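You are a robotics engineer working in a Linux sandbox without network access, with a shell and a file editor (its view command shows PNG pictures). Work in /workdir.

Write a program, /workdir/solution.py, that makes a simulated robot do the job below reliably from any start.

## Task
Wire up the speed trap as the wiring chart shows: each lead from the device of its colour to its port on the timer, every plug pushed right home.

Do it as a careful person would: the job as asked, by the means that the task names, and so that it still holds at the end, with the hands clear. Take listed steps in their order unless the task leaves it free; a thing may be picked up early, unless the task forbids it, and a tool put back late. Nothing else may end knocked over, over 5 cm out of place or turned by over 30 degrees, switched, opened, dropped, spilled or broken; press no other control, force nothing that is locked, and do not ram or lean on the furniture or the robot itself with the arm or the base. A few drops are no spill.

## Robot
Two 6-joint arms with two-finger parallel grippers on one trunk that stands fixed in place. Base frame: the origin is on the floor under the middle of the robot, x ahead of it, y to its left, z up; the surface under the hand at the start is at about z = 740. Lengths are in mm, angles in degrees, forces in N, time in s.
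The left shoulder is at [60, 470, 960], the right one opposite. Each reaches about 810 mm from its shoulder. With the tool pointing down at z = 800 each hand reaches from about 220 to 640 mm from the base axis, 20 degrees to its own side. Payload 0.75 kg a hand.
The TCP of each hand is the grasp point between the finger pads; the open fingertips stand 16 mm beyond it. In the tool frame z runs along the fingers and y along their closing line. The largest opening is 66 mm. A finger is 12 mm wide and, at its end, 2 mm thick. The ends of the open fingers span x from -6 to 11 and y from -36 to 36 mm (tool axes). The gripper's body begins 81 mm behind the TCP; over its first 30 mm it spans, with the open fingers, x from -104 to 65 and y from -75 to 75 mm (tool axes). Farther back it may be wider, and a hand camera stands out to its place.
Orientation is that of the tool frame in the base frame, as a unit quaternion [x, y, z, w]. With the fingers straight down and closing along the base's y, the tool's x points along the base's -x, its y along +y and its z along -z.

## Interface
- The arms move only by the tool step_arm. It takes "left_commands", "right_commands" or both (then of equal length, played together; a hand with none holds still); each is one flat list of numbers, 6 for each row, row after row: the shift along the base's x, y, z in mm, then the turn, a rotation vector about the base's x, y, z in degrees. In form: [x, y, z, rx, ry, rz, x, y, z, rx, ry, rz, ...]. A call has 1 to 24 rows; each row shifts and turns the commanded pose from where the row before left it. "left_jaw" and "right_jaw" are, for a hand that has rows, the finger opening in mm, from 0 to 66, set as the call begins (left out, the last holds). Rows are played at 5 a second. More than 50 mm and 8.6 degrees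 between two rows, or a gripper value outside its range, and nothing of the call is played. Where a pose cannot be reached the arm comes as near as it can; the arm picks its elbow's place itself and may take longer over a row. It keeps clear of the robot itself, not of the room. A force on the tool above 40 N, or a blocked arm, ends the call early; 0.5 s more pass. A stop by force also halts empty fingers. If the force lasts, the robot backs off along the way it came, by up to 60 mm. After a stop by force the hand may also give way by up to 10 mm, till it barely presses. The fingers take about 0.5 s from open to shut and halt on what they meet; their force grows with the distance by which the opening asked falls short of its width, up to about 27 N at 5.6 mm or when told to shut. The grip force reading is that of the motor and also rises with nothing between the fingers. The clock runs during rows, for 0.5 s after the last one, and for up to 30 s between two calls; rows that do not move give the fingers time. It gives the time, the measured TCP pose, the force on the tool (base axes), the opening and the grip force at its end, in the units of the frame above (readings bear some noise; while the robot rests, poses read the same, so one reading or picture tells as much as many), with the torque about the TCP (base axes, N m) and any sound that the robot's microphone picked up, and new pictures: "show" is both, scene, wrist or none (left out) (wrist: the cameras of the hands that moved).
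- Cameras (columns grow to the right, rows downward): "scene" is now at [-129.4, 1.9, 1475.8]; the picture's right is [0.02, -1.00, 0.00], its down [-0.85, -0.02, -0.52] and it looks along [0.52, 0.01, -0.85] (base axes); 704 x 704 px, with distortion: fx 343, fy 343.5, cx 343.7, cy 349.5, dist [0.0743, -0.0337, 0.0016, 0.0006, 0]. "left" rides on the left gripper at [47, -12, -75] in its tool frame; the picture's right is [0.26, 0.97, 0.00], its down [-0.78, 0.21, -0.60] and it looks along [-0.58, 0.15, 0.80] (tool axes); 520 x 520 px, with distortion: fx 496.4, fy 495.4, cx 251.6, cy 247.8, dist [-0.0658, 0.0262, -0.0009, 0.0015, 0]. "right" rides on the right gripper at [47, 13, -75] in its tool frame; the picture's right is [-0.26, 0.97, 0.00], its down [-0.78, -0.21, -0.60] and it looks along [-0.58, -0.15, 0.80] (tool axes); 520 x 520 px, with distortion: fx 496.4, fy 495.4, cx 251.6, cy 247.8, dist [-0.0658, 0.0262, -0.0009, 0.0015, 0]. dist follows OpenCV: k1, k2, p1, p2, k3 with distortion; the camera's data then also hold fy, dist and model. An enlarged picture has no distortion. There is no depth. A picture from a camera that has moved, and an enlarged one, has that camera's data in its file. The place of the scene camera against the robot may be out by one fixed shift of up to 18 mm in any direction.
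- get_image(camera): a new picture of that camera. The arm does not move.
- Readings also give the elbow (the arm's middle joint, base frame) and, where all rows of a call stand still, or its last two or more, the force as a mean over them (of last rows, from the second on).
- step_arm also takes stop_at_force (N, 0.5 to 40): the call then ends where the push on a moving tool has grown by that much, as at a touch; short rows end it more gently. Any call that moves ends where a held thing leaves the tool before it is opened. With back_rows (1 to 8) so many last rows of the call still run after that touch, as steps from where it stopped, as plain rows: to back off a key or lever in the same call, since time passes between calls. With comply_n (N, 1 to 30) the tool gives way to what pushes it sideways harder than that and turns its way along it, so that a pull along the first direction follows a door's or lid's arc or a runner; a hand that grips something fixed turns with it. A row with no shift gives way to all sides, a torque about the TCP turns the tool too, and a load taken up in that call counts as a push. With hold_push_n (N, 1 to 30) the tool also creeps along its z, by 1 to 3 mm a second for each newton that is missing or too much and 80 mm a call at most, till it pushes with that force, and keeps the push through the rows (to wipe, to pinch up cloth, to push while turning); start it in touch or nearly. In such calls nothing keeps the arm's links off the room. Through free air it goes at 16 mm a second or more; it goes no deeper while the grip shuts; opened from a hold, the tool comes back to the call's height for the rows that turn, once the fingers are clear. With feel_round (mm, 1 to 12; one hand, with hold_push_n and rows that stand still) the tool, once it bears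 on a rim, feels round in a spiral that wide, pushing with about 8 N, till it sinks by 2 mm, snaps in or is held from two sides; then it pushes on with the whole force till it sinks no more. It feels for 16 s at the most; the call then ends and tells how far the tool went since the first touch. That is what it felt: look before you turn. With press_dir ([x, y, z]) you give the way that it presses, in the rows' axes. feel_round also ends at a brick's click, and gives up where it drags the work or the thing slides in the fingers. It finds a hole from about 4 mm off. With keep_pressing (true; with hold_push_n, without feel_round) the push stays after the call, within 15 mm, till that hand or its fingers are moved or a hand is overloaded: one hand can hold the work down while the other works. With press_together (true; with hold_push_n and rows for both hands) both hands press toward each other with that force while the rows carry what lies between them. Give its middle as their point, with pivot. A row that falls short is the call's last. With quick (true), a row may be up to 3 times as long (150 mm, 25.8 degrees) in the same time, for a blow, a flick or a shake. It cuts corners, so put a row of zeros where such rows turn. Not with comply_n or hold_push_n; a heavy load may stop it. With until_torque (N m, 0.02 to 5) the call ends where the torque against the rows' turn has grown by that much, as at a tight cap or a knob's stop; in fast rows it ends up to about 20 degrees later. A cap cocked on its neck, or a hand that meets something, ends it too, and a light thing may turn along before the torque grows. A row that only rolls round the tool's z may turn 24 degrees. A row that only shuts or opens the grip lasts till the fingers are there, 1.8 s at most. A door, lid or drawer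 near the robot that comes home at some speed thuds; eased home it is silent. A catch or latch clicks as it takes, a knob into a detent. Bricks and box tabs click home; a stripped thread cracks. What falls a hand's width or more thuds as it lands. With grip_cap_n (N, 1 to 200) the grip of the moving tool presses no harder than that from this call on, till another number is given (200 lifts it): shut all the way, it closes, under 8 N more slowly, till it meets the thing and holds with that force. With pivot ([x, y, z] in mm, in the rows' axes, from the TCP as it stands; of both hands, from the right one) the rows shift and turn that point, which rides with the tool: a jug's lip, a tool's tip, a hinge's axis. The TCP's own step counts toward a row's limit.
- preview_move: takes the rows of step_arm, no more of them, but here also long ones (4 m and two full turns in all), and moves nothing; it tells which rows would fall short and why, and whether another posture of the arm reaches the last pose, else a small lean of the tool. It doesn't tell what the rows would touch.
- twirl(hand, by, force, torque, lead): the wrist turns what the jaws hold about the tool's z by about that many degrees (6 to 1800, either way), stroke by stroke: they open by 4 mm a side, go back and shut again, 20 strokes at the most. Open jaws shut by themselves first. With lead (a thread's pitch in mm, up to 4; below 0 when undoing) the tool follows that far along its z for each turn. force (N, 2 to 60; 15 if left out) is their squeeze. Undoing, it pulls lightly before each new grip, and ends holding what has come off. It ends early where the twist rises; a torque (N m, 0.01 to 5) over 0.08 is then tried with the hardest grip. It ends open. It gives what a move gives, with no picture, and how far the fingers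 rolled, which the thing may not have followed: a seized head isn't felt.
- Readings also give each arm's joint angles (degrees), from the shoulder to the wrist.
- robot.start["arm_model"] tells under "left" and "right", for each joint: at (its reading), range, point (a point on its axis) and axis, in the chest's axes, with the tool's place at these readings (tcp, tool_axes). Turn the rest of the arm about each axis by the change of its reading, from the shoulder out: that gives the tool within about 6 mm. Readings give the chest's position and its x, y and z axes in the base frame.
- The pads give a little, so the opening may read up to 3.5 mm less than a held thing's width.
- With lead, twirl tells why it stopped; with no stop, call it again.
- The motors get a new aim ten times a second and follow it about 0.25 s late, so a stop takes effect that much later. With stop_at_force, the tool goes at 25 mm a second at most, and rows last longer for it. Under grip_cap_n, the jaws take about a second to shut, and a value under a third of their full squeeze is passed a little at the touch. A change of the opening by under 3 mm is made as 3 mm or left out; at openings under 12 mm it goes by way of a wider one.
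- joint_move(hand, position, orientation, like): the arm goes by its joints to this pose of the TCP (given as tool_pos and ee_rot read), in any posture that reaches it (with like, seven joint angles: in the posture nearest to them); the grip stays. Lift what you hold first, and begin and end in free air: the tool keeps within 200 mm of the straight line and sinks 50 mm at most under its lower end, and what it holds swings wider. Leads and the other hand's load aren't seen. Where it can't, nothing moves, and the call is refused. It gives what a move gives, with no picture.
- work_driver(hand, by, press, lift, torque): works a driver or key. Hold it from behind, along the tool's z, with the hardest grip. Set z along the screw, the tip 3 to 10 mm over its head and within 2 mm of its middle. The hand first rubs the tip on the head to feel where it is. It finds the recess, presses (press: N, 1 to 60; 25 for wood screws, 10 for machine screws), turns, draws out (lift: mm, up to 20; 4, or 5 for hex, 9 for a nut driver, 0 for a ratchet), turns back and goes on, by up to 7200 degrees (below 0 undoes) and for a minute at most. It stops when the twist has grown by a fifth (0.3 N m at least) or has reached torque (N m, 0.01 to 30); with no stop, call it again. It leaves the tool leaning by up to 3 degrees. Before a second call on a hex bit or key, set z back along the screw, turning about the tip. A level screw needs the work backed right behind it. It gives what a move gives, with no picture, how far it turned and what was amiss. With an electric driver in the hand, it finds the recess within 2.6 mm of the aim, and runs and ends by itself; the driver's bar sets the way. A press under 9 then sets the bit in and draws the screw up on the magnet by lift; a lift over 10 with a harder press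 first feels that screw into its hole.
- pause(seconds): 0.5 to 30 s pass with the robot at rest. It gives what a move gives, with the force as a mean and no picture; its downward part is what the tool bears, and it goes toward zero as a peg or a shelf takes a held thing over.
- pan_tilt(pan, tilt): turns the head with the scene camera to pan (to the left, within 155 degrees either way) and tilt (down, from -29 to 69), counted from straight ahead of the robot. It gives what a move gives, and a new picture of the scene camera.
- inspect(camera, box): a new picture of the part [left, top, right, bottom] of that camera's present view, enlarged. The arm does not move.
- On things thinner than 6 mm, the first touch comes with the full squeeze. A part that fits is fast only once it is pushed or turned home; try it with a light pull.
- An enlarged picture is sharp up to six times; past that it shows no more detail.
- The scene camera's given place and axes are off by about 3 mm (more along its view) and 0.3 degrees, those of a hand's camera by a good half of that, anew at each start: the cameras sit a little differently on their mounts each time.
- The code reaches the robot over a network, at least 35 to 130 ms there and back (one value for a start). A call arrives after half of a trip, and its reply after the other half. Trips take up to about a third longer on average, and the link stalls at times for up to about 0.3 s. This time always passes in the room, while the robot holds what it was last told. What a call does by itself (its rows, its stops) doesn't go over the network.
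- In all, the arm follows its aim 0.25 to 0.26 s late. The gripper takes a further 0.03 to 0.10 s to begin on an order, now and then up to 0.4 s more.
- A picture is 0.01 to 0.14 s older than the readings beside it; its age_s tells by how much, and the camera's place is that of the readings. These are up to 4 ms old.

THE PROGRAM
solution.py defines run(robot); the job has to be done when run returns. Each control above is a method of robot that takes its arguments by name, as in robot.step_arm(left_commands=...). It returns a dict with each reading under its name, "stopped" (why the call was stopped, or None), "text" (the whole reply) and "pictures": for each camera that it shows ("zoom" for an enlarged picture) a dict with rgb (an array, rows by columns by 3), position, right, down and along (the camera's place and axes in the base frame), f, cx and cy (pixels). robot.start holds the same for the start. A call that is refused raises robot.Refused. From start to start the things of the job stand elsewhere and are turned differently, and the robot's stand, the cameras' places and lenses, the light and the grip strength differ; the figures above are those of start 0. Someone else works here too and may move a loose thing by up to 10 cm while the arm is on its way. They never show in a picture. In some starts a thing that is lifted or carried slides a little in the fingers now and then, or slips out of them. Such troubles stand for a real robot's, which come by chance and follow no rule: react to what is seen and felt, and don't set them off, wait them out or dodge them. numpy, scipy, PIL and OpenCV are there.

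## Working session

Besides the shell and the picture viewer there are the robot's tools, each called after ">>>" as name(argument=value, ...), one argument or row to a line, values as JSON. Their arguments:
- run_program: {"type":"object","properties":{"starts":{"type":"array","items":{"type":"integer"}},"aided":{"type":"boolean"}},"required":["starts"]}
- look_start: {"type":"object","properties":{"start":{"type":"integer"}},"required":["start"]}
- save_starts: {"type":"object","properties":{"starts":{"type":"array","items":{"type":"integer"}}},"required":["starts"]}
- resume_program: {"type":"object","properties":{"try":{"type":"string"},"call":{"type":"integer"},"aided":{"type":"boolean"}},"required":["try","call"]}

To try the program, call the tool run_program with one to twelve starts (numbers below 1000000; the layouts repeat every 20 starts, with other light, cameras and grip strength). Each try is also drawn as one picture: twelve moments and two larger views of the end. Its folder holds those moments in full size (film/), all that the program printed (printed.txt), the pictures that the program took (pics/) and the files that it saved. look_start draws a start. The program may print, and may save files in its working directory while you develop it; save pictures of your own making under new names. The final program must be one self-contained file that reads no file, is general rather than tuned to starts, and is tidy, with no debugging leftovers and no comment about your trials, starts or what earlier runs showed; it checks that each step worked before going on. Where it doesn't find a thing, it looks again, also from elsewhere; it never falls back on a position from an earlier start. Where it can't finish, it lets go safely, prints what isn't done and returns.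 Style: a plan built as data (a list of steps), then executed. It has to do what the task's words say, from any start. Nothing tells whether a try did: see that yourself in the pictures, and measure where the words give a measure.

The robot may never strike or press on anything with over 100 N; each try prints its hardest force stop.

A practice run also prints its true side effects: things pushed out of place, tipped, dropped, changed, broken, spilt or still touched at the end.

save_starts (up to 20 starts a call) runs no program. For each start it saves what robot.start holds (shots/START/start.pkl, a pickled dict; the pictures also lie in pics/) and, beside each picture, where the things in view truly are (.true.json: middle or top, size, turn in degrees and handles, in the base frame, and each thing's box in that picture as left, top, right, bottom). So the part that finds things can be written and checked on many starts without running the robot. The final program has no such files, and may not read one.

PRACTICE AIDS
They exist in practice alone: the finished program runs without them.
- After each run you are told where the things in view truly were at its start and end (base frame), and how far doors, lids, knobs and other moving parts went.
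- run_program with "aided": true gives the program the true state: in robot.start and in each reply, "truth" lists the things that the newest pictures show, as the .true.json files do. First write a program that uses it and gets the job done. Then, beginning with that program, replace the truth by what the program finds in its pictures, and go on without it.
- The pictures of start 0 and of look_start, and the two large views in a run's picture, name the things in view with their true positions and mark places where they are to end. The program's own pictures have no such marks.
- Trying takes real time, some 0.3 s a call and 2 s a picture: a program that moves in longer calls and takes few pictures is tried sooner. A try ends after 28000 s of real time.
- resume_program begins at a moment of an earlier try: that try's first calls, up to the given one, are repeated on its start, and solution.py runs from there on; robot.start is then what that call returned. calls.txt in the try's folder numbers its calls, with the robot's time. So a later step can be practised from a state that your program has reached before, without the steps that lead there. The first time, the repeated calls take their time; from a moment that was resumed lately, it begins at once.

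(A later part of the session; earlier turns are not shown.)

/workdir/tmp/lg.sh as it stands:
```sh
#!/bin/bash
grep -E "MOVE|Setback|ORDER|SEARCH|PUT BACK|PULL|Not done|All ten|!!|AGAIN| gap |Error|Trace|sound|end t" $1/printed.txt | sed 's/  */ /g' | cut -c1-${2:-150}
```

>>> run_program(
  starts=[0,1,2,3,4,5,6,7,8,10],
)

```text
start 0: the program ran to its end; ended at 815 s after 529 calls; force stops 0; side effects: none; picture: runs/025_start0/film.png
truly, at the start (base frame, mm): white lead middle [321.0, 124.0, 745.0]; white plug middle [414.0, 198.0, 746.0], turned -61.0 degrees; white plug middle [436.0, 158.0, 746.0], turned -65.0 degrees; green lead middle [317.0, -17.0, 742.0]; green plug middle [439.0, -21.0, 746.0], turned -103.0 degrees; green plug middle [428.0, -66.0, 746.0], turned -103.0 degrees; yellow lead middle [302.0, 276.0, 742.0]; yellow plug middle [417.0, 313.0, 746.0], turned -83.0 degrees; yellow plug middle [423.0, 268.0, 746.0], turned -83.0 degrees; blue lead middle [301.0, -201.0, 742.0]; blue plug middle [400.0, -135.0, 746.0], turned -68.0 degrees; blue plug middle [418.0, -178.0, 746.0], turned -68.0 degrees; red lead middle [314.0, 78.0, 742.0]; red plug middle [436.0, 86.0, 746.0], turned -97.0 degrees; red plug middle [430.0, 40.0, 746.0], turned -98.0 degrees
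truly, at the end (base frame, mm): white lead middle [386.0, 232.0, 758.0]; white plug middle [491.0, 335.0, 776.0], turned -90.0 degrees; white plug middle [491.0, 131.0, 776.0], turned -90.0 degrees; green lead middle [377.0, 142.0, 757.0]; green plug middle [493.0, 201.0, 776.0], turned -90.0 degrees; green plug middle [493.0, 89.0, 776.0], turned -90.0 degrees; yellow lead middle [389.0, 161.0, 762.0]; yellow plug middle [493.0, 269.0, 776.0], turned -90.0 degrees; yellow plug middle [493.0, 47.0, 776.0], turned -90.0 degrees; blue lead middle [386.0, -98.0, 759.0]; blue plug middle [490.0, 5.0, 776.0], turned -90.0 degrees; blue plug middle [490.0, -199.0, 776.0], turned -90.0 degrees; red lead middle [375.0, -77.0, 759.0]; red plug middle [493.0, -37.0, 776.0], turned -90.0 degrees; red plug middle [493.0, -107.0, 776.0], turned -90.0 degrees; red t-shirt middle [683.0, -399.0, 772.0], its own corners (two of the hem, then the upper outer ends) [[604.0, -404.0, 741.0], [676.0, -394.0, 741.0], [732.0, -497.0, 741.0], [628.0, -322.0, 741.0]], the middle of its top edge [766.0, -421.0, 745.0], 20% lying open
                                                                                                                                                                                                                                                                                                                                                                                                                                                                                                                                                                                                                                                                                                                                                                                                                                                                                                                                                                                                                                                                                                                                                                                                                                                                                                                      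                                                                                                                                                                                                                                                                                                                                                                                                                                                                                                                                                                                                                                                                                                                                                                                                                                                                                                                                                                                                                                                                                                                                                                                                                                                                    end t=814

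start 1: the program crashed; ended at 1052 s after 694 calls; force stops 0; side effects: none; picture: runs/025_start1/film.png
truly, at the start (base frame, mm): white lead middle [344.0, 193.0, 742.0]; white plug middle [460.0, 217.0, 746.0], turned -90.0 degrees; white plug middle [461.0, 171.0, 746.0], turned -90.0 degrees; green lead middle [318.0, -48.0, 743.0]; green plug middle [431.0, 4.0, 746.0], turned -73.0 degrees; green plug middle [432.0, -36.0, 746.0], turned -73.0 degrees; yellow lead middle [354.0, 260.0, 742.0]; yellow plug middle [466.0, 308.0, 746.0], turned -78.0 degrees; yellow plug middle [475.0, 263.0, 746.0], turned -78.0 degrees; blue lead middle [377.0, -97.0, 744.0]; blue plug middle [494.0, -87.0, 746.0], turned -94.0 degrees; blue plug middle [492.0, -132.0, 746.0], turned -98.0 degrees; red lead middle [361.0, 82.0, 742.0]; red plug middle [483.0, 89.0, 746.0], turned -98.0 degrees; red plug middle [476.0, 43.0, 746.0], turned -98.0 degrees
truly, at the end (base frame, mm): white lead middle [436.0, 282.0, 757.0]; white plug middle [540.0, 385.0, 776.0], turned -89.0 degrees; white plug middle [541.0, 181.0, 776.0], turned -90.0 degrees; green lead middle [462.0, 133.0, 758.0]; green plug middle [543.0, 251.0, 776.0], turned -89.0 degrees; green plug middle [543.0, 139.0, 776.0], turned -90.0 degrees; yellow lead middle [439.0, 211.0, 759.0]; yellow plug middle [543.0, 319.0, 776.0], turned -90.0 degrees; yellow plug middle [543.0, 97.0, 776.0], turned -90.0 degrees; blue lead middle [462.0, 79.0, 759.0]; blue plug middle [446.0, 31.0, 756.0], turned -85.0 degrees; blue plug middle [540.0, 55.0, 776.0], turned -90.0 degrees; red lead middle [443.0, 19.0, 757.0]; red plug middle [543.0, 13.0, 776.0], turned -90.0 degrees; red plug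 middle [542.0, -57.0, 776.0], turned -91.0 degrees
                                                                                                                                                                                                                                                                                                                                                                                                                                                                                                                                                                                                                                                                                                                                                                                                                                                                                                                                                                                                                                                                                                                                                                                                                                                                                                                                                                                                                                                                                                                                                                                                                                                                                  end t=1052
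Traceback (most recent call last):
  File "solution.py", line 1920, in run
    try: _run(robot)
         ~~~~^^^^^^^
  File "solution.py", line 1802, in run
    perform(job, step)
    ~~~~~~~^^^^^^^^^^^
  File "solution.py", line 1787, in perform
    step.action()
    ~~~~~~~~~~~^^
  File "solution.py", line 1724, in wire
    self.search(port.colour)
    ~~~~~~~~~~~^^^^^^^^^^^^^
  File "solution.py", line 1835, in new
    try: r = old(*a, **k)
             ~~~^^^^^^^^^
  File "solution.py", line 1500, in search
    arm = self.arms[middle[1] < 0]
          ~~~~~~~~~^^^^^^^^^^^^^^^
TypeError: list indices must be integers or slices, not numpy.bool

start 2: the program ran to its end; ended at 767 s after 525 calls; force stops 0; side effects: none; picture: runs/025_start2/film.png
truly, at the start (base frame, mm): white lead middle [284.0, 173.0, 742.0]; white plug middle [397.0, 210.0, 746.0], turned -83.0 degrees; white plug middle [403.0, 164.0, 746.0], turned -83.0 degrees; green lead middle [270.0, -46.0, 742.0]; green plug middle [391.0, -37.0, 746.0], turned -97.0 degrees; green plug middle [386.0, -83.0, 746.0], turned -97.0 degrees; yellow lead middle [290.0, 260.0, 742.0]; yellow plug middle [406.0, 294.0, 746.0], turned -85.0 degrees; yellow plug middle [410.0, 248.0, 746.0], turned -85.0 degrees; blue lead middle [324.0, -196.0, 742.0]; blue plug middle [432.0, -146.0, 746.0], turned -76.0 degrees; blue plug middle [443.0, -191.0, 746.0], turned -76.0 degrees; red lead middle [314.0, 89.0, 742.0]; red plug middle [435.0, 95.0, 746.0], turned -98.0 degrees; red plug middle [429.0, 49.0, 746.0], turned -98.0 degrees
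truly, at the end (base frame, mm): white lead middle [386.0, 232.0, 758.0]; white plug middle [491.0, 335.0, 776.0], turned -90.0 degrees; white plug middle [491.0, 131.0, 776.0], turned -90.0 degrees; green lead middle [377.0, 142.0, 758.0]; green plug middle [493.0, 201.0, 776.0], turned -90.0 degrees; green plug middle [493.0, 89.0, 776.0], turned -90.0 degrees; yellow lead middle [388.0, 161.0, 762.0]; yellow plug middle [493.0, 269.0, 776.0], turned -90.0 degrees; yellow plug middle [493.0, 47.0, 776.0], turned -90.0 degrees; blue lead middle [385.0, -98.0, 762.0]; blue plug middle [490.0, 5.0, 776.0], turned -89.0 degrees; blue plug middle [491.0, -199.0, 776.0], turned -90.0 degrees; red lead middle [376.0, -76.0, 757.0]; red plug middle [493.0, -37.0, 776.0], turned -90.0 degrees; red plug middle [493.0, -107.0, 776.0], turned -90.0 degrees; red t-shirt middle [683.0, -398.0, 772.0], its own corners (two of the hem, then the upper outer ends) [[604.0, -403.0, 741.0], [676.0, -394.0, 741.0], [733.0, -497.0, 741.0], [628.0, -322.0, 741.0]], the middle of its top edge [767.0, -420.0, 745.0], 20% lying open
                                                                                                                                                                                                                                                                                                                                                                                                                                                                                                                                                                                                                                                                                                                                                                                                                                                                                                                                                                                                                                                                                                                                                                                                                                                                                                                      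                                                                                                                                                                                                                                                                                                                                                                                                                                                                                                                                                                                                                                                                                                                                                                                                                                                                                                                                                                                                                                                                                                                                                                                                                                                                    end t=767

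start 3: the program crashed; ended at 852 s after 579 calls; force stops 0; side effects: none; picture: runs/025_start3/film.png
truly, at the start (base frame, mm): white lead middle [289.0, 142.0, 742.0]; white plug middle [386.0, 212.0, 746.0], turned -66.0 degrees; white plug middle [405.0, 170.0, 746.0], turned -66.0 degrees; green lead middle [310.0, -79.0, 743.0]; green plug middle [418.0, -18.0, 746.0], turned -73.0 degrees; green plug middle [427.0, -63.0, 746.0], turned -73.0 degrees; yellow lead middle [334.0, 261.0, 742.0]; yellow plug middle [453.0, 286.0, 746.0], turned -89.0 degrees; yellow plug middle [454.0, 240.0, 746.0], turned -89.0 degrees; blue lead middle [344.0, -137.0, 743.0]; blue plug middle [466.0, -124.0, 746.0], turned -90.0 degrees; blue plug middle [456.0, -168.0, 746.0], turned -94.0 degrees; red lead middle [291.0, 46.0, 742.0]; red plug middle [407.0, 80.0, 746.0], turned -84.0 degrees; red plug middle [412.0, 34.0, 746.0], turned -84.0 degrees
truly, at the end (base frame, mm): white lead middle [389.0, 216.0, 760.0]; white plug middle [490.0, 335.0, 776.0], turned -89.0 degrees; white plug middle [490.0, 131.0, 776.0], turned -90.0 degrees; green lead middle [419.0, 77.0, 764.0]; green plug middle [493.0, 201.0, 776.0], turned -89.0 degrees; green plug middle [493.0, 89.0, 776.0], turned -90.0 degrees; yellow lead middle [392.0, 170.0, 761.0]; yellow plug middle [493.0, 269.0, 776.0], turned -90.0 degrees; yellow plug middle [493.0, 47.0, 776.0], turned -91.0 degrees; blue lead middle [389.0, -92.0, 758.0]; blue plug middle [412.0, -100.0, 752.0], turned -154.0 degrees; blue plug middle [491.0, -199.0, 776.0], turned -90.0 degrees; red lead middle [380.0, -56.0, 754.0]; red plug middle [493.0, -36.0, 776.0], turned -91.0 degrees;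 red plug middle [493.0, -107.0, 776.0], turned -90.0 degrees; red t-shirt middle [683.0, -398.0, 772.0], its own corners (two of the hem, then the upper outer ends) [[604.0, -403.0, 741.0], [676.0, -394.0, 741.0], [733.0, -497.0, 741.0], [628.0, -322.0, 741.0]], the middle of its top edge [767.0, -420.0, 745.0], 20% lying open
                                                                                                                                                                                                                                                                                                                                                                                                                                                                                                                                                                                                                                                                                                                                                                                                                                                                                                                                                                                                                                                                                                                                                                                                                                                                                                                                                                                                                                                                                                                                                                                                                                                                                   end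 t=852
Traceback (most recent call last):
  File "solution.py", line 1920, in run
    try: _run(robot)
         ~~~~^^^^^^^
  File "solution.py", line 1802, in run
    perform(job, step)
    ~~~~~~~^^^^^^^^^^^
  File "solution.py", line 1787, in perform
    step.action()
    ~~~~~~~~~~~^^
  File "solution.py", line 1724, in wire
    self.search(port.colour)
    ~~~~~~~~~~~^^^^^^^^^^^^^
  File "solution.py", line 1835, in new
    try: r = old(*a, **k)
             ~~~^^^^^^^^^
  File "solution.py", line 1500, in search
    arm = self.arms[middle[1] < 0]
          ~~~~~~~~~^^^^^^^^^^^^^^^
TypeError: list indices must be integers or slices, not numpy.bool

start 4: the program ran to its end; ended at 898 s after 609 calls; force stops 0; side effects: none; picture: runs/025_start4/film.png
truly, at the start (base frame, mm): white lead middle [302.0, 183.0, 742.0]; white plug middle [412.0, 235.0, 746.0], turned -74.0 degrees; white plug middle [418.0, 188.0, 746.0], turned -77.0 degrees; green lead middle [291.0, 46.0, 742.0]; green plug middle [413.0, 49.0, 746.0], turned -100.0 degrees; green plug middle [405.0, 3.0, 746.0], turned -100.0 degrees; yellow lead middle [326.0, 399.0, 742.0]; yellow plug middle [445.0, 374.0, 746.0], turned -113.0 degrees; yellow plug middle [427.0, 331.0, 746.0], turned -113.0 degrees; blue lead middle [294.0, -86.0, 742.0]; blue plug middle [412.0, -66.0, 746.0], turned -92.0 degrees; blue plug middle [410.0, -112.0, 746.0], turned -92.0 degrees; red lead middle [276.0, 76.0, 746.0]; red plug middle [383.0, 127.0, 746.0], turned 119.0 degrees; red plug middle [392.0, 77.0, 746.0], turned 87.0 degrees
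truly, at the end (base frame, mm): white lead middle [390.0, 269.0, 760.0]; white plug middle [490.0, 385.0, 777.0], turned -89.0 degrees; white plug middle [491.0, 181.0, 776.0], turned -90.0 degrees; green lead middle [377.0, 198.0, 760.0]; green plug middle [493.0, 251.0, 776.0], turned -90.0 degrees; green plug middle [493.0, 139.0, 776.0], turned -90.0 degrees; yellow lead middle [391.0, 223.0, 760.0]; yellow plug middle [493.0, 319.0, 776.0], turned -90.0 degrees; yellow plug middle [493.0, 97.0, 776.0], turned -91.0 degrees; blue lead middle [386.0, -47.0, 758.0]; blue plug middle [490.0, 55.0, 776.0], turned -90.0 degrees; blue plug middle [491.0, -149.0, 776.0], turned -90.0 degrees; red lead middle [375.0, -28.0, 759.0]; red plug middle [493.0, 13.0, 776.0], turned -90.0 degrees; red plug middle [493.0, -57.0, 776.0], turned -90.0 degrees; red t-shirt middle [683.0, -348.0, 772.0], its own corners (two of the hem, then the upper outer ends) [[604.0, -353.0, 741.0], [676.0, -344.0, 741.0], [733.0, -447.0, 741.0], [628.0, -272.0, 741.0]], the middle of its top edge [767.0, -370.0, 745.0], 20% lying open
                                                                                                                                                                                                                                                                                                                                                                                                                                                                                                                                                                                                                                                                                                                                                                                                                                                                                                                                                                                                                                                                                                                                                                                                                                                                                                                      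                                                                                                                                                                                                                                                                                                                                                                                                                                                                                                                                                                                                                                                                                                                                                                                                                                                                                                                                                                                                                                                                                                                                                                                                                                                                    end t=898

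start 5: the program ran to its end; ended at 786 s after 521 calls; force stops 0; side effects: none; picture: runs/025_start5/film.png
truly, at the start (base frame, mm): white lead middle [296.0, 209.0, 742.0]; white plug middle [415.0, 196.0, 746.0], turned -107.0 degrees; white plug middle [401.0, 152.0, 746.0], turned -107.0 degrees; green lead middle [325.0, -1.0, 742.0]; green plug middle [446.0, -2.0, 746.0], turned -101.0 degrees; green plug middle [437.0, -47.0, 746.0], turned -101.0 degrees; yellow lead middle [345.0, 367.0, 742.0]; yellow plug middle [458.0, 323.0, 746.0], turned -123.0 degrees; yellow plug middle [433.0, 284.0, 746.0], turned -123.0 degrees; blue lead middle [333.0, -218.0, 742.0]; blue plug middle [423.0, -141.0, 746.0], turned -61.0 degrees; blue plug middle [446.0, -181.0, 746.0], turned -61.0 degrees; red lead middle [328.0, 108.0, 742.0]; red plug middle [448.0, 87.0, 746.0], turned -111.0 degrees; red plug middle [432.0, 44.0, 746.0], turned -111.0 degrees
truly, at the end (base frame, mm): white lead middle [390.0, 220.0, 760.0]; white plug middle [490.0, 335.0, 776.0], turned -90.0 degrees; white plug middle [491.0, 131.0, 776.0], turned -90.0 degrees; green lead middle [377.0, 149.0, 760.0]; green plug middle [493.0, 201.0, 776.0], turned -90.0 degrees; green plug middle [493.0, 89.0, 776.0], turned -90.0 degrees; yellow lead middle [391.0, 173.0, 760.0]; yellow plug middle [493.0, 269.0, 776.0], turned -90.0 degrees; yellow plug middle [493.0, 47.0, 776.0], turned -91.0 degrees; blue lead middle [385.0, -97.0, 762.0]; blue plug middle [490.0, 5.0, 776.0], turned -90.0 degrees; blue plug middle [491.0, -199.0, 776.0], turned -90.0 degrees; red lead middle [376.0, -76.0, 758.0]; red plug middle [493.0, -37.0, 776.0], turned -90.0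 degrees; red plug middle [493.0, -107.0, 776.0], turned -90.0 degrees; red t-shirt middle [683.0, -398.0, 772.0], its own corners (two of the hem, then the upper outer ends) [[604.0, -403.0, 741.0], [676.0, -394.0, 741.0], [733.0, -497.0, 741.0], [628.0, -322.0, 741.0]], the middle of its top edge [767.0, -420.0, 745.0], 20% lying open
                                                                                                                                                                                                                                                                                                                                                                                                                                                                                                                                                                                                                                                                                                                                                                                                                                                                                                                                                                                                                                                                                                                                                                                                                                                                                                                                                                                                                                                                                                                                                                                                                                                                                                                                                                                                                                                                                                                                                                                                                                                                                                                                             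                                                                                                                                                                                                                                                                                                                                                                                                                                             end t=786

start 6: the program ran to its end; ended at 783 s after 532 calls; force stops 0; side effects: none; picture: runs/025_start6/film.png
truly, at the start (base frame, mm): white lead middle [294.0, 199.0, 742.0]; white plug middle [412.0, 210.0, 746.0], turned -96.0 degrees; white plug middle [407.0, 164.0, 746.0], turned -96.0 degrees; green lead middle [309.0, -23.0, 742.0]; green plug middle [429.0, -36.0, 746.0], turned -107.0 degrees; green plug middle [416.0, -80.0, 746.0], turned -107.0 degrees; yellow lead middle [326.0, 318.0, 742.0]; yellow plug middle [447.0, 331.0, 746.0], turned -95.0 degrees; yellow plug middle [443.0, 285.0, 746.0], turned -95.0 degrees; blue lead middle [328.0, -194.0, 742.0]; blue plug middle [440.0, -154.0, 746.0], turned -82.0 degrees; blue plug middle [447.0, -199.0, 746.0], turned -82.0 degrees; red lead middle [312.0, 85.0, 742.0]; red plug middle [432.0, 68.0, 746.0], turned -109.0 degrees; red plug middle [417.0, 24.0, 746.0], turned -109.0 degrees
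truly, at the end (base frame, mm): white lead middle [396.0, 217.0, 759.0]; white plug middle [490.0, 335.0, 776.0], turned -89.0 degrees; white plug middle [491.0, 131.0, 776.0], turned -90.0 degrees; green lead middle [377.0, 144.0, 757.0]; green plug middle [493.0, 201.0, 776.0], turned -90.0 degrees; green plug middle [493.0, 89.0, 776.0], turned -90.0 degrees; yellow lead middle [389.0, 164.0, 760.0]; yellow plug middle [493.0, 269.0, 776.0], turned -90.0 degrees; yellow plug middle [493.0, 47.0, 776.0], turned -90.0 degrees; blue lead middle [385.0, -97.0, 762.0]; blue plug middle [490.0, 5.0, 777.0], turned -90.0 degrees; blue plug middle [490.0, -199.0, 776.0], turned -91.0 degrees; red lead middle [376.0, -77.0, 758.0]; red plug middle [493.0, -37.0, 776.0], turned -90.0 degrees; red plug middle [493.0, -107.0, 776.0], turned -90.0 degrees; red t-shirt middle [683.0, -399.0, 772.0], its own corners (two of the hem, then the upper outer ends) [[604.0, -404.0, 741.0], [676.0, -394.0, 741.0], [732.0, -497.0, 741.0], [628.0, -322.0, 741.0]], the middle of its top edge [766.0, -421.0, 745.0], 20% lying open
                                                                                                                                                                                                                                                                                                                                                                                                                                                                                                                                                                                                                                                                                                                                                                                                                                                                                                                                                                                                                                                                                                                                                                                                                                                                                                                      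                                                                                                                                                                                                                                                                                                                                                                                                                                                                                                                                                                                                                                                                                                                                                                                                                                                                                                                                                                                                                                                                                                                                                                                                                                                                    end t=783

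start 7: the program ran to its end; ended at 797 s after 523 calls; force stops 0; side effects: none; picture: runs/025_start7/film.png
truly, at the start (base frame, mm): white lead middle [354.0, 121.0, 743.0]; white plug middle [439.0, 204.0, 746.0], turned -57.0 degrees; white plug middle [464.0, 167.0, 746.0], turned -56.0 degrees; green lead middle [277.0, -19.0, 742.0]; green plug middle [396.0, -44.0, 746.0], turned -113.0 degrees; green plug middle [377.0, -87.0, 746.0], turned -113.0 degrees; yellow lead middle [325.0, 272.0, 742.0]; yellow plug middle [423.0, 344.0, 746.0], turned -65.0 degrees; yellow plug middle [443.0, 302.0, 746.0], turned -65.0 degrees; blue lead middle [281.0, -181.0, 742.0]; blue plug middle [392.0, -138.0, 746.0], turned -79.0 degrees; blue plug middle [400.0, -183.0, 746.0], turned -79.0 degrees; red lead middle [347.0, 58.0, 745.0]; red plug middle [458.0, 103.0, 746.0], turned 114.0 degrees; red plug middle [461.0, 60.0, 746.0], turned 87.0 degrees
truly, at the end (base frame, mm): white lead middle [391.0, 219.0, 760.0]; white plug middle [491.0, 335.0, 776.0], turned -89.0 degrees; white plug middle [491.0, 131.0, 776.0], turned -90.0 degrees; green lead middle [377.0, 148.0, 760.0]; green plug middle [493.0, 201.0, 776.0], turned -90.0 degrees; green plug middle [493.0, 89.0, 776.0], turned -90.0 degrees; yellow lead middle [391.0, 173.0, 760.0]; yellow plug middle [493.0, 269.0, 776.0], turned -90.0 degrees; yellow plug middle [493.0, 47.0, 776.0], turned -90.0 degrees; blue lead middle [385.0, -98.0, 762.0]; blue plug middle [490.0, 5.0, 776.0], turned -90.0 degrees; blue plug middle [490.0, -199.0, 776.0], turned -90.0 degrees; red lead middle [381.0, -74.0, 762.0]; red plug middle [493.0, -37.0, 776.0], turned 90.0 degrees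; red plug middle [493.0, -107.0, 776.0], turned 90.0 degrees; red t-shirt middle [683.0, -399.0, 772.0], its own corners (two of the hem, then the upper outer ends) [[604.0, -404.0, 741.0], [676.0, -394.0, 741.0], [732.0, -497.0, 741.0], [628.0, -322.0, 741.0]], the middle of its top edge [766.0, -421.0, 745.0], 20% lying open
                                                                                                                                                                                                                                                                                                                                                                                                                                                                                                                                                                                                                                                                                                                                                                                                                                                                                                                                                                                                                                                                                                                                                                                                                                                                                                                                                                                                                                                                                                                                                                                                                                                                                                                                                                                                                                                                                                                                                                                                                                                                                                                                                      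                                                                                                                                                                                                                                                                                                                                                                                                                                    end t=797

start 8: the program ran to its end; ended at 828 s after 552 calls; force stops 0; side effects: none; picture: runs/025_start8/film.png
truly, at the start (base frame, mm): white lead middle [271.0, 156.0, 743.0]; white plug middle [387.0, 194.0, 746.0], turned -83.0 degrees; white plug middle [386.0, 151.0, 747.0], turned -75.0 degrees; green lead middle [271.0, -80.0, 742.0]; green plug middle [374.0, -14.0, 746.0], turned -68.0 degrees; green plug middle [391.0, -57.0, 746.0], turned -68.0 degrees; yellow lead middle [306.0, 285.0, 742.0]; yellow plug middle [426.0, 302.0, 746.0], turned -93.0 degrees; yellow plug middle [424.0, 256.0, 746.0], turned -93.0 degrees; blue lead middle [322.0, -222.0, 742.0]; blue plug middle [412.0, -144.0, 746.0], turned -60.0 degrees; blue plug middle [435.0, -184.0, 746.0], turned -60.0 degrees; red lead middle [337.0, 116.0, 743.0]; red plug middle [458.0, 97.0, 746.0], turned -109.0 degrees; red plug middle [442.0, 56.0, 746.0], turned -109.0 degrees
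truly, at the end (base frame, mm): white lead middle [414.0, 187.0, 764.0]; white plug middle [491.0, 334.0, 776.0], turned -87.0 degrees; white plug middle [491.0, 131.0, 776.0], turned -90.0 degrees; green lead middle [377.0, 148.0, 759.0]; green plug middle [493.0, 201.0, 776.0], turned -90.0 degrees; green plug middle [493.0, 89.0, 776.0], turned -90.0 degrees; yellow lead middle [390.0, 162.0, 757.0]; yellow plug middle [493.0, 269.0, 776.0], turned -90.0 degrees; yellow plug middle [493.0, 47.0, 776.0], turned -90.0 degrees; blue lead middle [386.0, -97.0, 760.0]; blue plug middle [490.0, 5.0, 776.0], turned -90.0 degrees; blue plug middle [490.0, -199.0, 776.0], turned -90.0 degrees; red lead middle [417.0, -5.0, 764.0]; red plug middle [491.0, -37.0, 776.0], turned -91.0 degrees; red plug middle [493.0, -107.0, 776.0], turned -91.0 degrees; red t-shirt middle [683.0, -399.0, 772.0], its own corners (two of the hem, then the upper outer ends) [[604.0, -404.0, 741.0], [676.0, -394.0, 741.0], [732.0, -497.0, 741.0], [628.0, -322.0, 741.0]], the middle of its top edge [766.0, -421.0, 745.0], 20% lying open
                                                                                                                                                                                                                                                                                                                                                                                                                                                                                                                                                                                                                                                                                                                                                                                                                                                                                                                                                                                                                                                                                                                                                                                                                                                                                                                       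                                                                                                                                                                                                                                                                                                                                                                                                                                                                                                                                                                                                                                                                                                                                                                                                                                                                                                                                                                                                                                                                                                                                                                                                                                                                   end t=828

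start 10: the program ran to its end; ended at 832 s after 521 calls; force stops 0; side effects: none; picture: runs/025_start10/film.png
truly, at the start (base frame, mm): white lead middle [289.0, 177.0, 742.0]; white plug middle [405.0, 206.0, 746.0], turned -87.0 degrees; white plug middle [407.0, 160.0, 746.0], turned -87.0 degrees; green lead middle [331.0, -56.0, 743.0]; green plug middle [446.0, -67.0, 746.0], turned -110.0 degrees; green plug middle [444.0, -113.0, 746.0], turned -108.0 degrees; yellow lead middle [337.0, 311.0, 742.0]; yellow plug middle [458.0, 309.0, 746.0], turned -102.0 degrees; yellow plug middle [449.0, 264.0, 746.0], turned -102.0 degrees; blue lead middle [265.0, -174.0, 742.0]; blue plug middle [372.0, -121.0, 746.0], turned -75.0 degrees; blue plug middle [384.0, -166.0, 746.0], turned -75.0 degrees; red lead middle [304.0, 4.0, 743.0]; red plug middle [428.0, 36.0, 746.0], turned -85.0 degrees; red plug middle [416.0, -3.0, 746.0], turned -79.0 degrees
truly, at the end (base frame, mm): white lead middle [389.0, 216.0, 760.0]; white plug middle [491.0, 335.0, 776.0], turned -90.0 degrees; white plug middle [491.0, 131.0, 776.0], turned -90.0 degrees; green lead middle [413.0, 90.0, 771.0]; green plug middle [493.0, 201.0, 776.0], turned -89.0 degrees; green plug middle [493.0, 89.0, 776.0], turned -90.0 degrees; yellow lead middle [393.0, 170.0, 762.0]; yellow plug middle [493.0, 269.0, 776.0], turned -90.0 degrees; yellow plug middle [493.0, 47.0, 776.0], turned -90.0 degrees; blue lead middle [387.0, -98.0, 755.0]; blue plug middle [490.0, 5.0, 776.0], turned -90.0 degrees; blue plug middle [491.0, -199.0, 776.0], turned -90.0 degrees; red lead middle [416.0, -11.0, 765.0]; red plug middle [493.0, -36.0, 776.0], turned -90.0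 degrees; red plug middle [493.0, -107.0, 776.0], turned -90.0 degrees; red t-shirt middle [683.0, -398.0, 772.0], its own corners (two of the hem, then the upper outer ends) [[604.0, -403.0, 741.0], [676.0, -394.0, 741.0], [733.0, -497.0, 741.0], [628.0, -322.0, 741.0]], the middle of its top edge [767.0, -420.0, 745.0], 20% lying open
                                                                                                                                                                                                                                                                                                                                                                                                                                                                                                                                                                                                                                                                                                                                                                                                                                                                                                                                                                                                                                                                                                                                                                                                                                                                                                                                                                                                                                                                                                                                                                                                                                                                                                                                                                                                                                                                                                                                                                                                                                                                                                                                             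                                                                                                                                                                                                                                                                                                                                                                                                                                             end t=831
```

```bash
cd /workdir; cp -r src old/src_025; for s in 8 1 3; do echo == $s; tmp/lg.sh runs/025_start$s 140; done
```

```text
== 8
 17.3 ORDER ['FINISH', 'timer FINISH', 'timer DC IN', 'RESET', 'POWER', 'timer RESET', 'START', 'timer START', 'DISPLAY', 'timer OUT']
 17.3 MOVE relay red FINISH left tilt 18 roll 0.0 (-53 5 -19) grip 18/-0 (6.5, 6.5) cost 0.0 burden 0.0 to (-52 -9 20)
 47.0 MOVE relay red FINISH left tilt 18 roll 0.0 (-49 -18 -13) grip 18/-0 (6.5, 6.5) cost 0.0 burden 0.0 to (-58 -33 0)
 75.0 MOVE shift green START right tilt 18 roll 0.0 (-121 -57 21) grip 18/0 (6.5, 6.5) cost 0.0 burden 0.0 to (-106 -57 0)
 105.0 MOVE shift green timer START right tilt 18 roll 0.0 (-104 -99 22) grip 18/-0 (6.5, 6.5) cost 0.0 burden 0.0 to (-142 -171 0)
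 135.2 MOVE plug red FINISH right tilt 18 roll 0 (-58 -38 -17) grip 20/0 (6.5, 6.5) cost 1.0 burden 0.0 
 201.1 MOVE plug red timer FINISH left tilt 25 roll -10 (-32 53 -15) grip 18/-0 (6.5, 6.5) cost 0.0 burden 0.0 
 253.0 !! stopped left stopped in row 5 (left hand): the arm was blocked; the commanded pose [-3.2 5.4 -0.8]
 263.6 MOVE relay white timer DC IN right tilt 18 roll 0.0 (-69 -66 6) grip 7/-0 (6.5, 2.8) cost 10.7 burden 0.0 to (-52 -45 0)
 291.2 MOVE plug white timer DC IN left tilt 18 roll 0 (-63 -43 4) grip 18/-0 (6.5, 6.5) cost 0.0 burden 0.0 
 357.8 MOVE shift yellow timer RESET left tilt 18 roll 0.0 (-70 208 -2) grip 18/-0 (6.5, 6.5) cost 0.0 burden 0.0 to (-70 183 0)
 384.4 MOVE plug yellow RESET left tilt 18 roll 0 (-68 254 -3) grip 18/0 (6.5, 6.5) cost 0.0 burden 0.0 
 441.4 MOVE plug white POWER left tilt 12 roll 0 (-113 153 49) grip 18/0 (6.5, 6.5) cost 0.0 burden 0.0 
 500.3 MOVE plug yellow timer RESET left tilt 18 roll 0 (-54 174 0) grip 18/-0 (6.5, 6.5) cost 0.0 burden 0.0 
 559.9 MOVE plug green START left tilt 18 roll 0 (-116 -55 17) grip 18/0 (6.5, 6.5) cost 0.0 burden 14.5 
 619.3 MOVE plug green timer START left tilt 18 roll 0 (-154 -155 -85) grip 18/-0 (6.5, 6.5) cost 0.0 burden 0.0 
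 679.7 MOVE plug blue DISPLAY right tilt 18 roll 0 (-59 -223 30) grip 18/0 (6.5, 6.5) cost 0.3 burden 6.4 
 735.4 MOVE relay blue timer OUT right tilt 18 roll 0.0 (-81 -183 26) grip 18/0 (6.5, 6.5) cost 0.0 burden 0.0 to (-88 -195 0)
 760.4 MOVE plug blue timer OUT right tilt 25 roll 0 (-78 -179 21) grip 18/0 (6.5, 6.5) cost 0.0 burden 0.0 
 809.2 !! stopped right stopped in row 6 (right hand): the arm was blocked; the commanded pose [4.2 7.3 3.2]
 823.9 gap d067 1.2 timer FINISH [[0.71 0.82 0. ]]
All ten plugs are home.
 end t=828
== 1
 17.5 ORDER ['timer DC IN', 'POWER', 'START', 'timer START', 'FINISH', 'timer FINISH', 'RESET', 'timer RESET', 'DISPLAY', 'timer OUT']
 17.5 MOVE plug white timer DC IN left tilt 18 roll 0 (-82 74 1) grip 18/0 (6.5, 6.5) cost 0.0 burden 0.0 
 90.3 MOVE plug white POWER left tilt 12 roll 0 (-60 134 1) grip 18/-0 (6.5, 6.5) cost 0.0 burden 0.0 
 148.4 MOVE plug green START left tilt 18 roll 0 (-113 -89 17) grip 18/0 (6.5, 6.5) cost 0.0 burden 0.0 
 208.0 MOVE shift yellow timer RESET left tilt 18 roll 0.0 (-69 168 13) grip 18/0 (6.5, 6.5) cost 0.0 burden 0.0 to (-70 183 13)
 233.5 MOVE plug green timer START left tilt 25 roll 0 (-75 -150 -50) grip 18/0 (6.5, 2.8) cost 4.4 burden 0.0 
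 308.4 MOVE relay red FINISH left tilt 18 roll 0.0 (-68 -55 -7) grip 18/-0 (6.5, 6.5) cost 0.0 burden 0.0 to (-166 -75 0)
 338.2 MOVE shift blue DISPLAY left tilt 18 roll 0.0 (-184 -150 -74) grip 18/0 (2.8, 6.5) cost 5.5 burden 2.5 to (-190 -183 -20)
 366.1 MOVE plug red FINISH right tilt 25 roll 0 (-140 -97 -27) grip 16/0 (6.5, 6.5) cost 1.6 burden 0.0 
 426.9 MOVE shift blue timer OUT left tilt 18 roll 0.0 (-170 -178 -98) grip 18/0 (6.5, 6.5) cost 0.0 burden 0.0 to (-100 -57 0)
 456.9 MOVE shift blue DISPLAY right tilt 18 roll 0.0 (-211 -164 -79) grip 16/0 (6.5, 6.5) cost 1.1 burden 0.0 to (-196 -165 0)
 484.4 MOVE relay red timer FINISH left tilt 18 roll 0.0 (-59 18 31) grip 18/0 (6.5, 6.5) cost 0.4 burden 18.0 drag (-58 -3 0)
 510.6 MOVE plug red timer FINISH left tilt 25 roll -10 (-58 7 17) grip 18/0 (6.5, 6.5) cost 0.0 burden 0.0 
 588.4 MOVE plug yellow RESET left tilt 18 roll 0 (-79 213 13) grip 18/0 (6.5, 6.5) cost 0.0 burden 0.0 
 642.5 MOVE plug yellow timer RESET left tilt 18 roll 0 (-57 184 25) grip 18/-0 (6.5, 6.5) cost 0.7 burden 15.0 
 721.6 MOVE plug blue DISPLAY right tilt 18 roll 0 (-215 -164 -59) grip 16/0 (3.8, 6.5) cost 4.1 burden 0.0 
 778.4 MOVE relay blue timer OUT right tilt 18 roll 0.0 (-12 -179 -23) grip 47/30 (6.5, 6.5) cost 67.2 burden 82.1 drag (-94 -213 0)
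 805.6 MOVE relay blue timer OUT right tilt 18 roll 0.0 (-117 -200 -10) grip 72/-35 (5, 6.5) cost 17.0 burden 45.4 drag (-100 -225 0)
 831.7 MOVE relay blue timer OUT right tilt 18 roll 0.0 (-117 -197 -15) grip 4/-0 (2.8, 6.5) cost 12.4 burden 0.4 to (-196 -219 -40)
 850.2 !! stopped right stopped in row 6 (right hand): the held thing left the tool; the comma [-0.4 0.5 1.4]
 859.1 MOVE relay blue timer OUT right tilt 18 roll 0.0 (-112 -190 -5) grip 4/0 (2.8, 6.5) cost 22.9 burden 2.4 drag (-64 -201 0)
 884.7 MOVE relay blue timer OUT right tilt 18 roll 0.0 (-79 -190 5) grip 18/0 (6.5, 6.5) cost 0.9 burden 0.0 to (-82 -135 -20)
 911.8 MOVE plug blue timer OUT left tilt 25 roll 0 (-87 -136 -13) grip 18/-0 (6.5, 6.5) cost 0.0 burden 35.5 
 943.0 PUT BACK
Setback in 'plug the blue lead into timer OUT': the plug sits askew in the fingers
 958.0 MOVE plug blue timer OUT left tilt 32 roll 0 (-76 -58 -1) grip 13/-0 (6.5, 5) cost 4.3 burden 0.0 to (-46 -51 0)
Setback in 'plug the blue lead into timer OUT': the blue plug is not where it was seen
 970.5 MOVE plug blue timer OUT left tilt 32 roll 0 (-121 -144 -62) grip 16/0 (6.5, 6.5) cost 1.0 burden 0.0 
1032.4 ORDER ['DISPLAY']
1032.4 MOVE relay blue DISPLAY left tilt -10 roll 0.0 (-87 -63 7) grip 34/180 (2.8, 2.8) cost 51.8 burden 5.1 drag (-160 -93 0)
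Setback in 'plug the blue lead into DISPLAY': the blue plug is not where it was seen
1051.8 SEARCH blue
 end t=1052
Traceback (most recent call last):
TypeError: list indices must be integers or slices, not numpy.bool
== 3
 17.3 ORDER ['timer DC IN', 'POWER', 'START', 'timer START', 'DISPLAY', 'timer OUT', 'FINISH', 'timer FINISH', 'RESET', 'timer RESET']
 17.3 MOVE plug white timer DC IN left tilt 18 roll 0 (-88 128 24) grip 18/0 (6.5, 6.5) cost 0.0 burden 0.0 
 68.4 !! stopped left stopped in row 3 (left hand): the arm was blocked; the commanded pose [-1.3 2.2 1.3]
 77.5 MOVE plug white POWER left tilt 18 roll 0 (-103 183 36) grip 18/-0 (6.5, 6.5) cost 0.1 burden 11.2 
 143.5 MOVE relay green START right tilt 18 roll 0.0 (-77 -62 17) grip 18/0 (6.5, 6.5) cost 0.0 burden 0.0 to (-88 -52 0)
 170.1 MOVE plug green START left tilt 18 roll 0 (-84 -47 16) grip 18/0 (6.5, 6.5) cost 0.0 burden 0.0 
 232.6 MOVE relay green timer START right tilt 18 roll 0.0 (-56 -127 -25) grip 4/0 (6.5, 2.8) cost 38.5 burden 10.5 drag (-46 -94 -25)
 259.6 MOVE shift red timer FINISH left tilt 18 roll 0.0 (-87 34 6) grip 18/-0 (6.5, 6.5) cost 0.0 burden 0.0 to (-94 20 0)
 285.9 MOVE relay green timer START right tilt 18 roll 0.0 (-44 -96 -24) grip 4/0 (6.5, 5) cost 8.5 burden 0.1 to (-46 -46 0)
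 313.5 MOVE plug green timer START left tilt 18 roll 0 (-45 -50 -8) grip 13/-0 (6.5, 3.8) cost 8.0 burden 0.0 
 371.2 MOVE plug blue DISPLAY right tilt 18 roll 0 (-65 -181 -61) grip 18/0 (6.5, 6.5) cost 0.0 burden 0.0 
Setback in 'plug the blue lead into timer OUT': no hand can take the blue plug
Setback in 'plug the blue lead into timer OUT': no hand can take the blue plug
Setback in 'plug the blue lead into timer OUT': no hand can take the blue plug
Setback in 'plug the blue lead into timer OUT': no hand can take the blue plug
 426.6 MOVE relay red FINISH left tilt 18 roll 0.0 (-82 -11 6) grip 4/-0 (6.5, 6.5) cost 8.3 burden 30.1 drag (-46 -40 0)
 469.1 MOVE plug red FINISH right tilt 18 roll 0 (-50 -38 1) grip 18/-0 (6.5, 6.5) cost 0.0 burden 0.0 
 544.2 MOVE relay red timer FINISH left tilt 18 roll 0.0 (-83 37 40) grip 47/-0 (6.5, 5) cost 12.0 burden 103.6 drag (-94 62 0)
 571.0 MOVE plug red timer FINISH right tilt 32 roll 0 (-106 94 50) grip 18/0 (6.5, 6.5) cost 0.0 burden 11.1 
 630.0 MOVE plug yellow RESET left tilt 18 roll 0 (-41 238 1) grip 18/-0 (6.5, 6.5) cost 0.0 burden 0.0 
 699.5 MOVE relay yellow timer RESET left tilt 18 roll 0.0 (-37 192 7) grip 21/-0 (6.5, 6.5) cost 4.5 burden 52.1 drag (-76 188 0)
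 723.3 MOVE shift blue timer OUT right tilt 42 roll 0.0 (0 3 34) grip 18/0 (6.5, 6.5) cost 0.0 burden 0.0 to (-112 -10 0)
Setback in 'plug the yellow lead into timer RESET': the blue plug is not where it was seen
 735.9 MOVE shift blue timer OUT left tilt 18 roll 0.0 (-14 -3 3) grip 18/0 (6.5, 6.5) cost 0.0 burden 0.0 to (-94 -106 -20)
 763.2 MOVE plug yellow timer RESET left tilt 18 roll 0 (-78 189 3) grip 18/-0 (6.5, 6.5) cost 0.0 burden 0.0 
 839.1 ORDER ['timer OUT']
 839.1 MOVE relay blue timer OUT right tilt 12 roll 0.0 (-89 -155 -88) grip 18/0 (6.5, 6.5) cost 0.0 burden 47.5 drag (-82 -112 0)
Setback in 'plug the blue lead into timer OUT': the blue plug is not where it was seen
 852.1 SEARCH blue
 end t=852
Traceback (most recent call last):
TypeError: list indices must be integers or slices, not numpy.bool
```

```bash
cd /workdir && for s in 0 2 4 5 6 7 10; do echo == $s; tmp/lg.sh runs/025_start$s 140 | grep -v "MOVE plug" | grep -v ORDER; done; grep SURVEY runs/025_start8/printed.txt | tail -5
```

```text
== 0
 98.0 MOVE shift yellow timer RESET left tilt 18 roll 0.0 (-72 222 8) grip 18/-0 (6.5, 6.5) cost 0.0 burden 0.0 to (-70 189 -0)
 181.7 MOVE relay white POWER left tilt 18 roll 0.0 (-77 160 25) grip 20/-0 (3.8, 6.5) cost 4.7 burden 25.1 drag (-76 135 -0)
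 345.4 MOVE shift red timer FINISH left tilt 18 roll 0.0 (-58 37 -7) grip 18/0 (6.5, 6.5) cost 0.0 burden 0.0 to (-94 27 -0)
 569.9 !! stopped right stopped in row 6 (right hand): the arm was blocked; the commanded pose [-3.7 -4. 0.5]
 580.6 MOVE relay red FINISH left tilt 18 roll 0.0 (-76 -6 -10) grip 18/0 (6.5, 6.5) cost 0.0 burden 0.0 to (-88 -15 -0)
 668.2 MOVE relay red timer FINISH left tilt 18 roll 0.0 (-86 36 41) grip 18/-0 (6.5, 6.5) cost 0.0 burden 19.3 drag (-94 15 -0)
All ten plugs are home.
 end t=814
== 2
 91.4 MOVE shift yellow timer RESET left tilt 18 roll 0.0 (-84 201 5) grip 18/0 (6.5, 6.5) cost 0.0 burden 0.0 to (-46 189 5)
 173.9 MOVE relay white POWER left tilt 18 roll 0.0 (-84 177 26) grip 34/-0 (5, 6.5) cost 6.7 burden 60.4 drag (-82 147 -0)
 325.6 MOVE shift red timer FINISH left tilt 18 roll 0.0 (-59 46 -8) grip 18/-0 (6.5, 6.5) cost 0.0 burden 0.0 to (-106 27 -0)
 413.6 MOVE relay red FINISH left tilt 18 roll 0.0 (-89 5 -9) grip 34/0 (5, 6.5) cost 6.9 burden 0.0 drag (-100 -9 -0)
 556.0 MOVE relay yellow timer RESET left tilt 18 roll 0.0 (-40 189 7) grip 20/-0 (6.5, 6.5) cost 2.0 burden 58.8 drag (-82 189 -0)
All ten plugs are home.
 end t=767
== 4
 16.2 MOVE shift red timer FINISH left tilt 18 roll 0.0 (-112 36 29) grip 18/0 (6.5, 6.5) cost 0.0 burden 0.0 to (-130 15 0)
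 99.8 MOVE shift red timer FINISH left tilt 18 roll 0.0 (-129 26 30) grip 18/0 (6.5, 6.5) cost 0.0 burden 14.9 to (-148 15 0)
 373.5 MOVE shift red timer FINISH left tilt 18 roll 0.0 (-132 53 2) grip 18/-0 (6.5, 6.5) cost 0.0 burden 0.2 to (-136 39 0)
 530.1 !! stopped right stopped in row 5 (right hand): the arm was blocked; the commanded pose [-2.1 -3.1 1. ]
 539.3 MOVE relay blue timer OUT right tilt 18 roll 0.0 (-78 -162 4) grip 18/-0 (6.5, 6.5) cost 0.0 burden 0.0 to (-94 -135 0)
 565.1 MOVE relay blue timer OUT right tilt 18 roll 0.0 (-87 -120 33) grip 18/-0 (6.5, 6.5) cost 0.0 burden 2.3 to (-88 -105 0)
 590.3 MOVE relay blue timer OUT right tilt 18 roll 0.0 (-86 -90 40) grip 18/0 (6.5, 6.5) cost 0.0 burden 0.0 to (-100 -93 0)
 804.7 !! stopped left stopped in row 6 (left hand): the arm was blocked; the commanded pose [ 3.9 -4.3 3.2]
 814.3 MOVE relay red timer FINISH left tilt 18 roll 0.0 (-126 53 55) grip 18/0 (6.5, 6.5) cost 0.0 burden 34.7 drag (-136 27 0)
All ten plugs are home.
 end t=898
== 5
 16.2 MOVE relay red FINISH left tilt 18 roll 0.0 (-63 -8 -21) grip 18/-0 (6.5, 6.5) cost 0.0 burden 0.0 to (-52 3 20)
 122.1 MOVE shift green timer START right tilt 18 roll 0.0 (-58 -97 -12) grip 18/0 (6.5, 6.5) cost 0.0 burden 0.0 to (-106 -63 -0)
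 221.0 MOVE shift white timer DC IN left tilt 18 roll 0.0 (-92 101 -17) grip 18/-0 (6.5, 6.5) cost 0.0 burden 0.0 to (-70 105 -17)
 556.8 MOVE relay green timer START left tilt 18 roll 0.0 (-97 -82 -55) grip 18/-0 (6.5, 6.5) cost 0.0 burden 25.3 drag (-100 -57 -0)
 776.7 !! stopped right stopped in row 6 (right hand): the arm was blocked; the commanded pose [1.4 2.9 3.2]
All ten plugs are home.
 end t=786
== 6
 75.8 MOVE shift yellow RESET left tilt 18 roll 0.0 (-48 283 -4) grip 18/-0 (6.5, 6.5) cost 0.0 burden 0.0 to (-112 286 19)
 101.8 MOVE shift yellow timer RESET left tilt 18 roll 0.0 (-96 244 0) grip 18/0 (6.5, 6.5) cost 0.0 burden 0.0 to (-70 208 -1)
 295.9 !! stopped left stopped in row 5 (left hand): the held thing left the tool; the comman [-1.4 1.5 -0.3]
 311.5 gap d025 3.8 timer START [[0.74 0.79 0. ]]
 311.5 PUSH AGAIN (18, np.float64(3.77579365480364))
 331.2 gap d026 -0.4 timer START [[0.72 0.84 0. ]]
 334.4 MOVE relay red FINISH left tilt 18 roll 0.0 (-77 -27 -19) grip 18/-0 (6.5, 6.5) cost 0.0 burden 0.0 to (-64 -32 -1)
 773.5 !! stopped right stopped in row 6 (right hand): the arm was blocked; the commanded pose [2.4 5. 4.2]
All ten plugs are home.
 end t=783
== 7
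 18.6 MOVE relay red FINISH left tilt 18 roll 0.0 (-32 12 -3) grip 18/0 (6.5, 6.5) cost 0.0 burden 0.0 to (-46 3 20)
 46.7 MOVE shift green timer START right tilt 18 roll 0.0 (-117 -138 -23) grip 18/-0 (6.5, 6.5) cost 0.0 burden 0.0 to (-184 -165 -23)
 74.8 MOVE relay red FINISH left tilt 18 roll 0.0 (-41 -4 -2) grip 18/-0 (6.5, 6.5) cost 0.0 burden 0.0 to (-52 -33 -0)
 164.4 MOVE shift green START right tilt 18 roll 0.0 (-104 -94 -16) grip 10/-0 (6.5, 6.5) cost 4.0 burden 0.2 to (-46 -51 -0)
 787.6 !! stopped right stopped in row 6 (right hand): the arm was blocked; the commanded pose [1.2 4.4 4.6]
All ten plugs are home.
 end t=797
== 10
 92.8 MOVE shift yellow timer RESET left tilt 18 roll 0.0 (-46 213 -11) grip 34/0 (6.5, 6.5) cost 8.1 burden 2.3 drag (-46 189 -11)
 178.2 MOVE relay white POWER left tilt 18 roll 0.0 (-78 172 18) grip 34/0 (6.5, 6.5) cost 6.0 burden 66.5 drag (-82 141 0)
 468.3 MOVE relay red FINISH left tilt 18 roll 0.0 (-91 -19 -72) grip 34/-0 (6.5, 6.5) cost 6.9 burden 4.8 drag (-118 -33 0)
 557.8 MOVE shift red timer FINISH left tilt 18 roll 0.0 (-97 -56 -83) grip 16/-0 (6.5, 6.5) cost 6.3 burden 60.7 drag (-52 -9 0)
 742.3 !! stopped left stopped in row 5 (left hand): the arm was blocked; the commanded pose [ 3.5 -5.3 3.9]
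All ten plugs are home.
 end t=831
 619.3 SURVEY d050 home 6 tDC IN:-0.5/0.83 POWER:-0.3/0.82 START:0.1/0.51 tRESET:-0.1/0.79 RESET:-0.2/0.54 tFINISH:1.6/0.81 FINISH:-0.3/0.51 | g0.77 b0.78 b0.77
 679.7 SURVEY d055 home 7 tDC IN:-0.5/0.82 POWER:-0.3/0.83 tSTART:-0.5/0.82 START:-0.3/0.53 tRESET:-0.6/0.78 RESET:-0.3/0.54 tFINISH:1.6/0.80 FINISH:-0.2/0.51 | b0.77 b0.78
 735.4 SURVEY d060 home 8 tDC IN:-0.5/0.81 POWER:-0.3/0.83 tSTART:-0.5/0.81 START:-0.3/0.53 tRESET:-0.1/0.79 RESET:-0.3/0.55 DISPLAY:-0.3/0.56 tFINISH:1.6/0.80 FINISH:-0.3/0.51 | b0.77
 760.4 SURVEY d062 home 8 tDC IN:-0.5/0.82 POWER:-0.3/0.82 tSTART:-0.5/0.81 START:-0.3/0.52 tRESET:-0.1/0.77 RESET:-0.3/0.54 DISPLAY:-0.3/0.55 tFINISH:1.6/0.80 FINISH:-0.3/0.51 | b0.78
 819.0 SURVEY d066 home 9 tDC IN:-0.5/0.82 POWER:-0.3/0.82 tSTART:-0.5/0.81 START:-0.3/0.53 tRESET:-0.6/0.79 RESET:-0.3/0.54 tOUT:-0.5/0.61 DISPLAY:-0.3/0.55 tFINISH:1.5/0.81 FINISH:-0.3/0.51 | 
```

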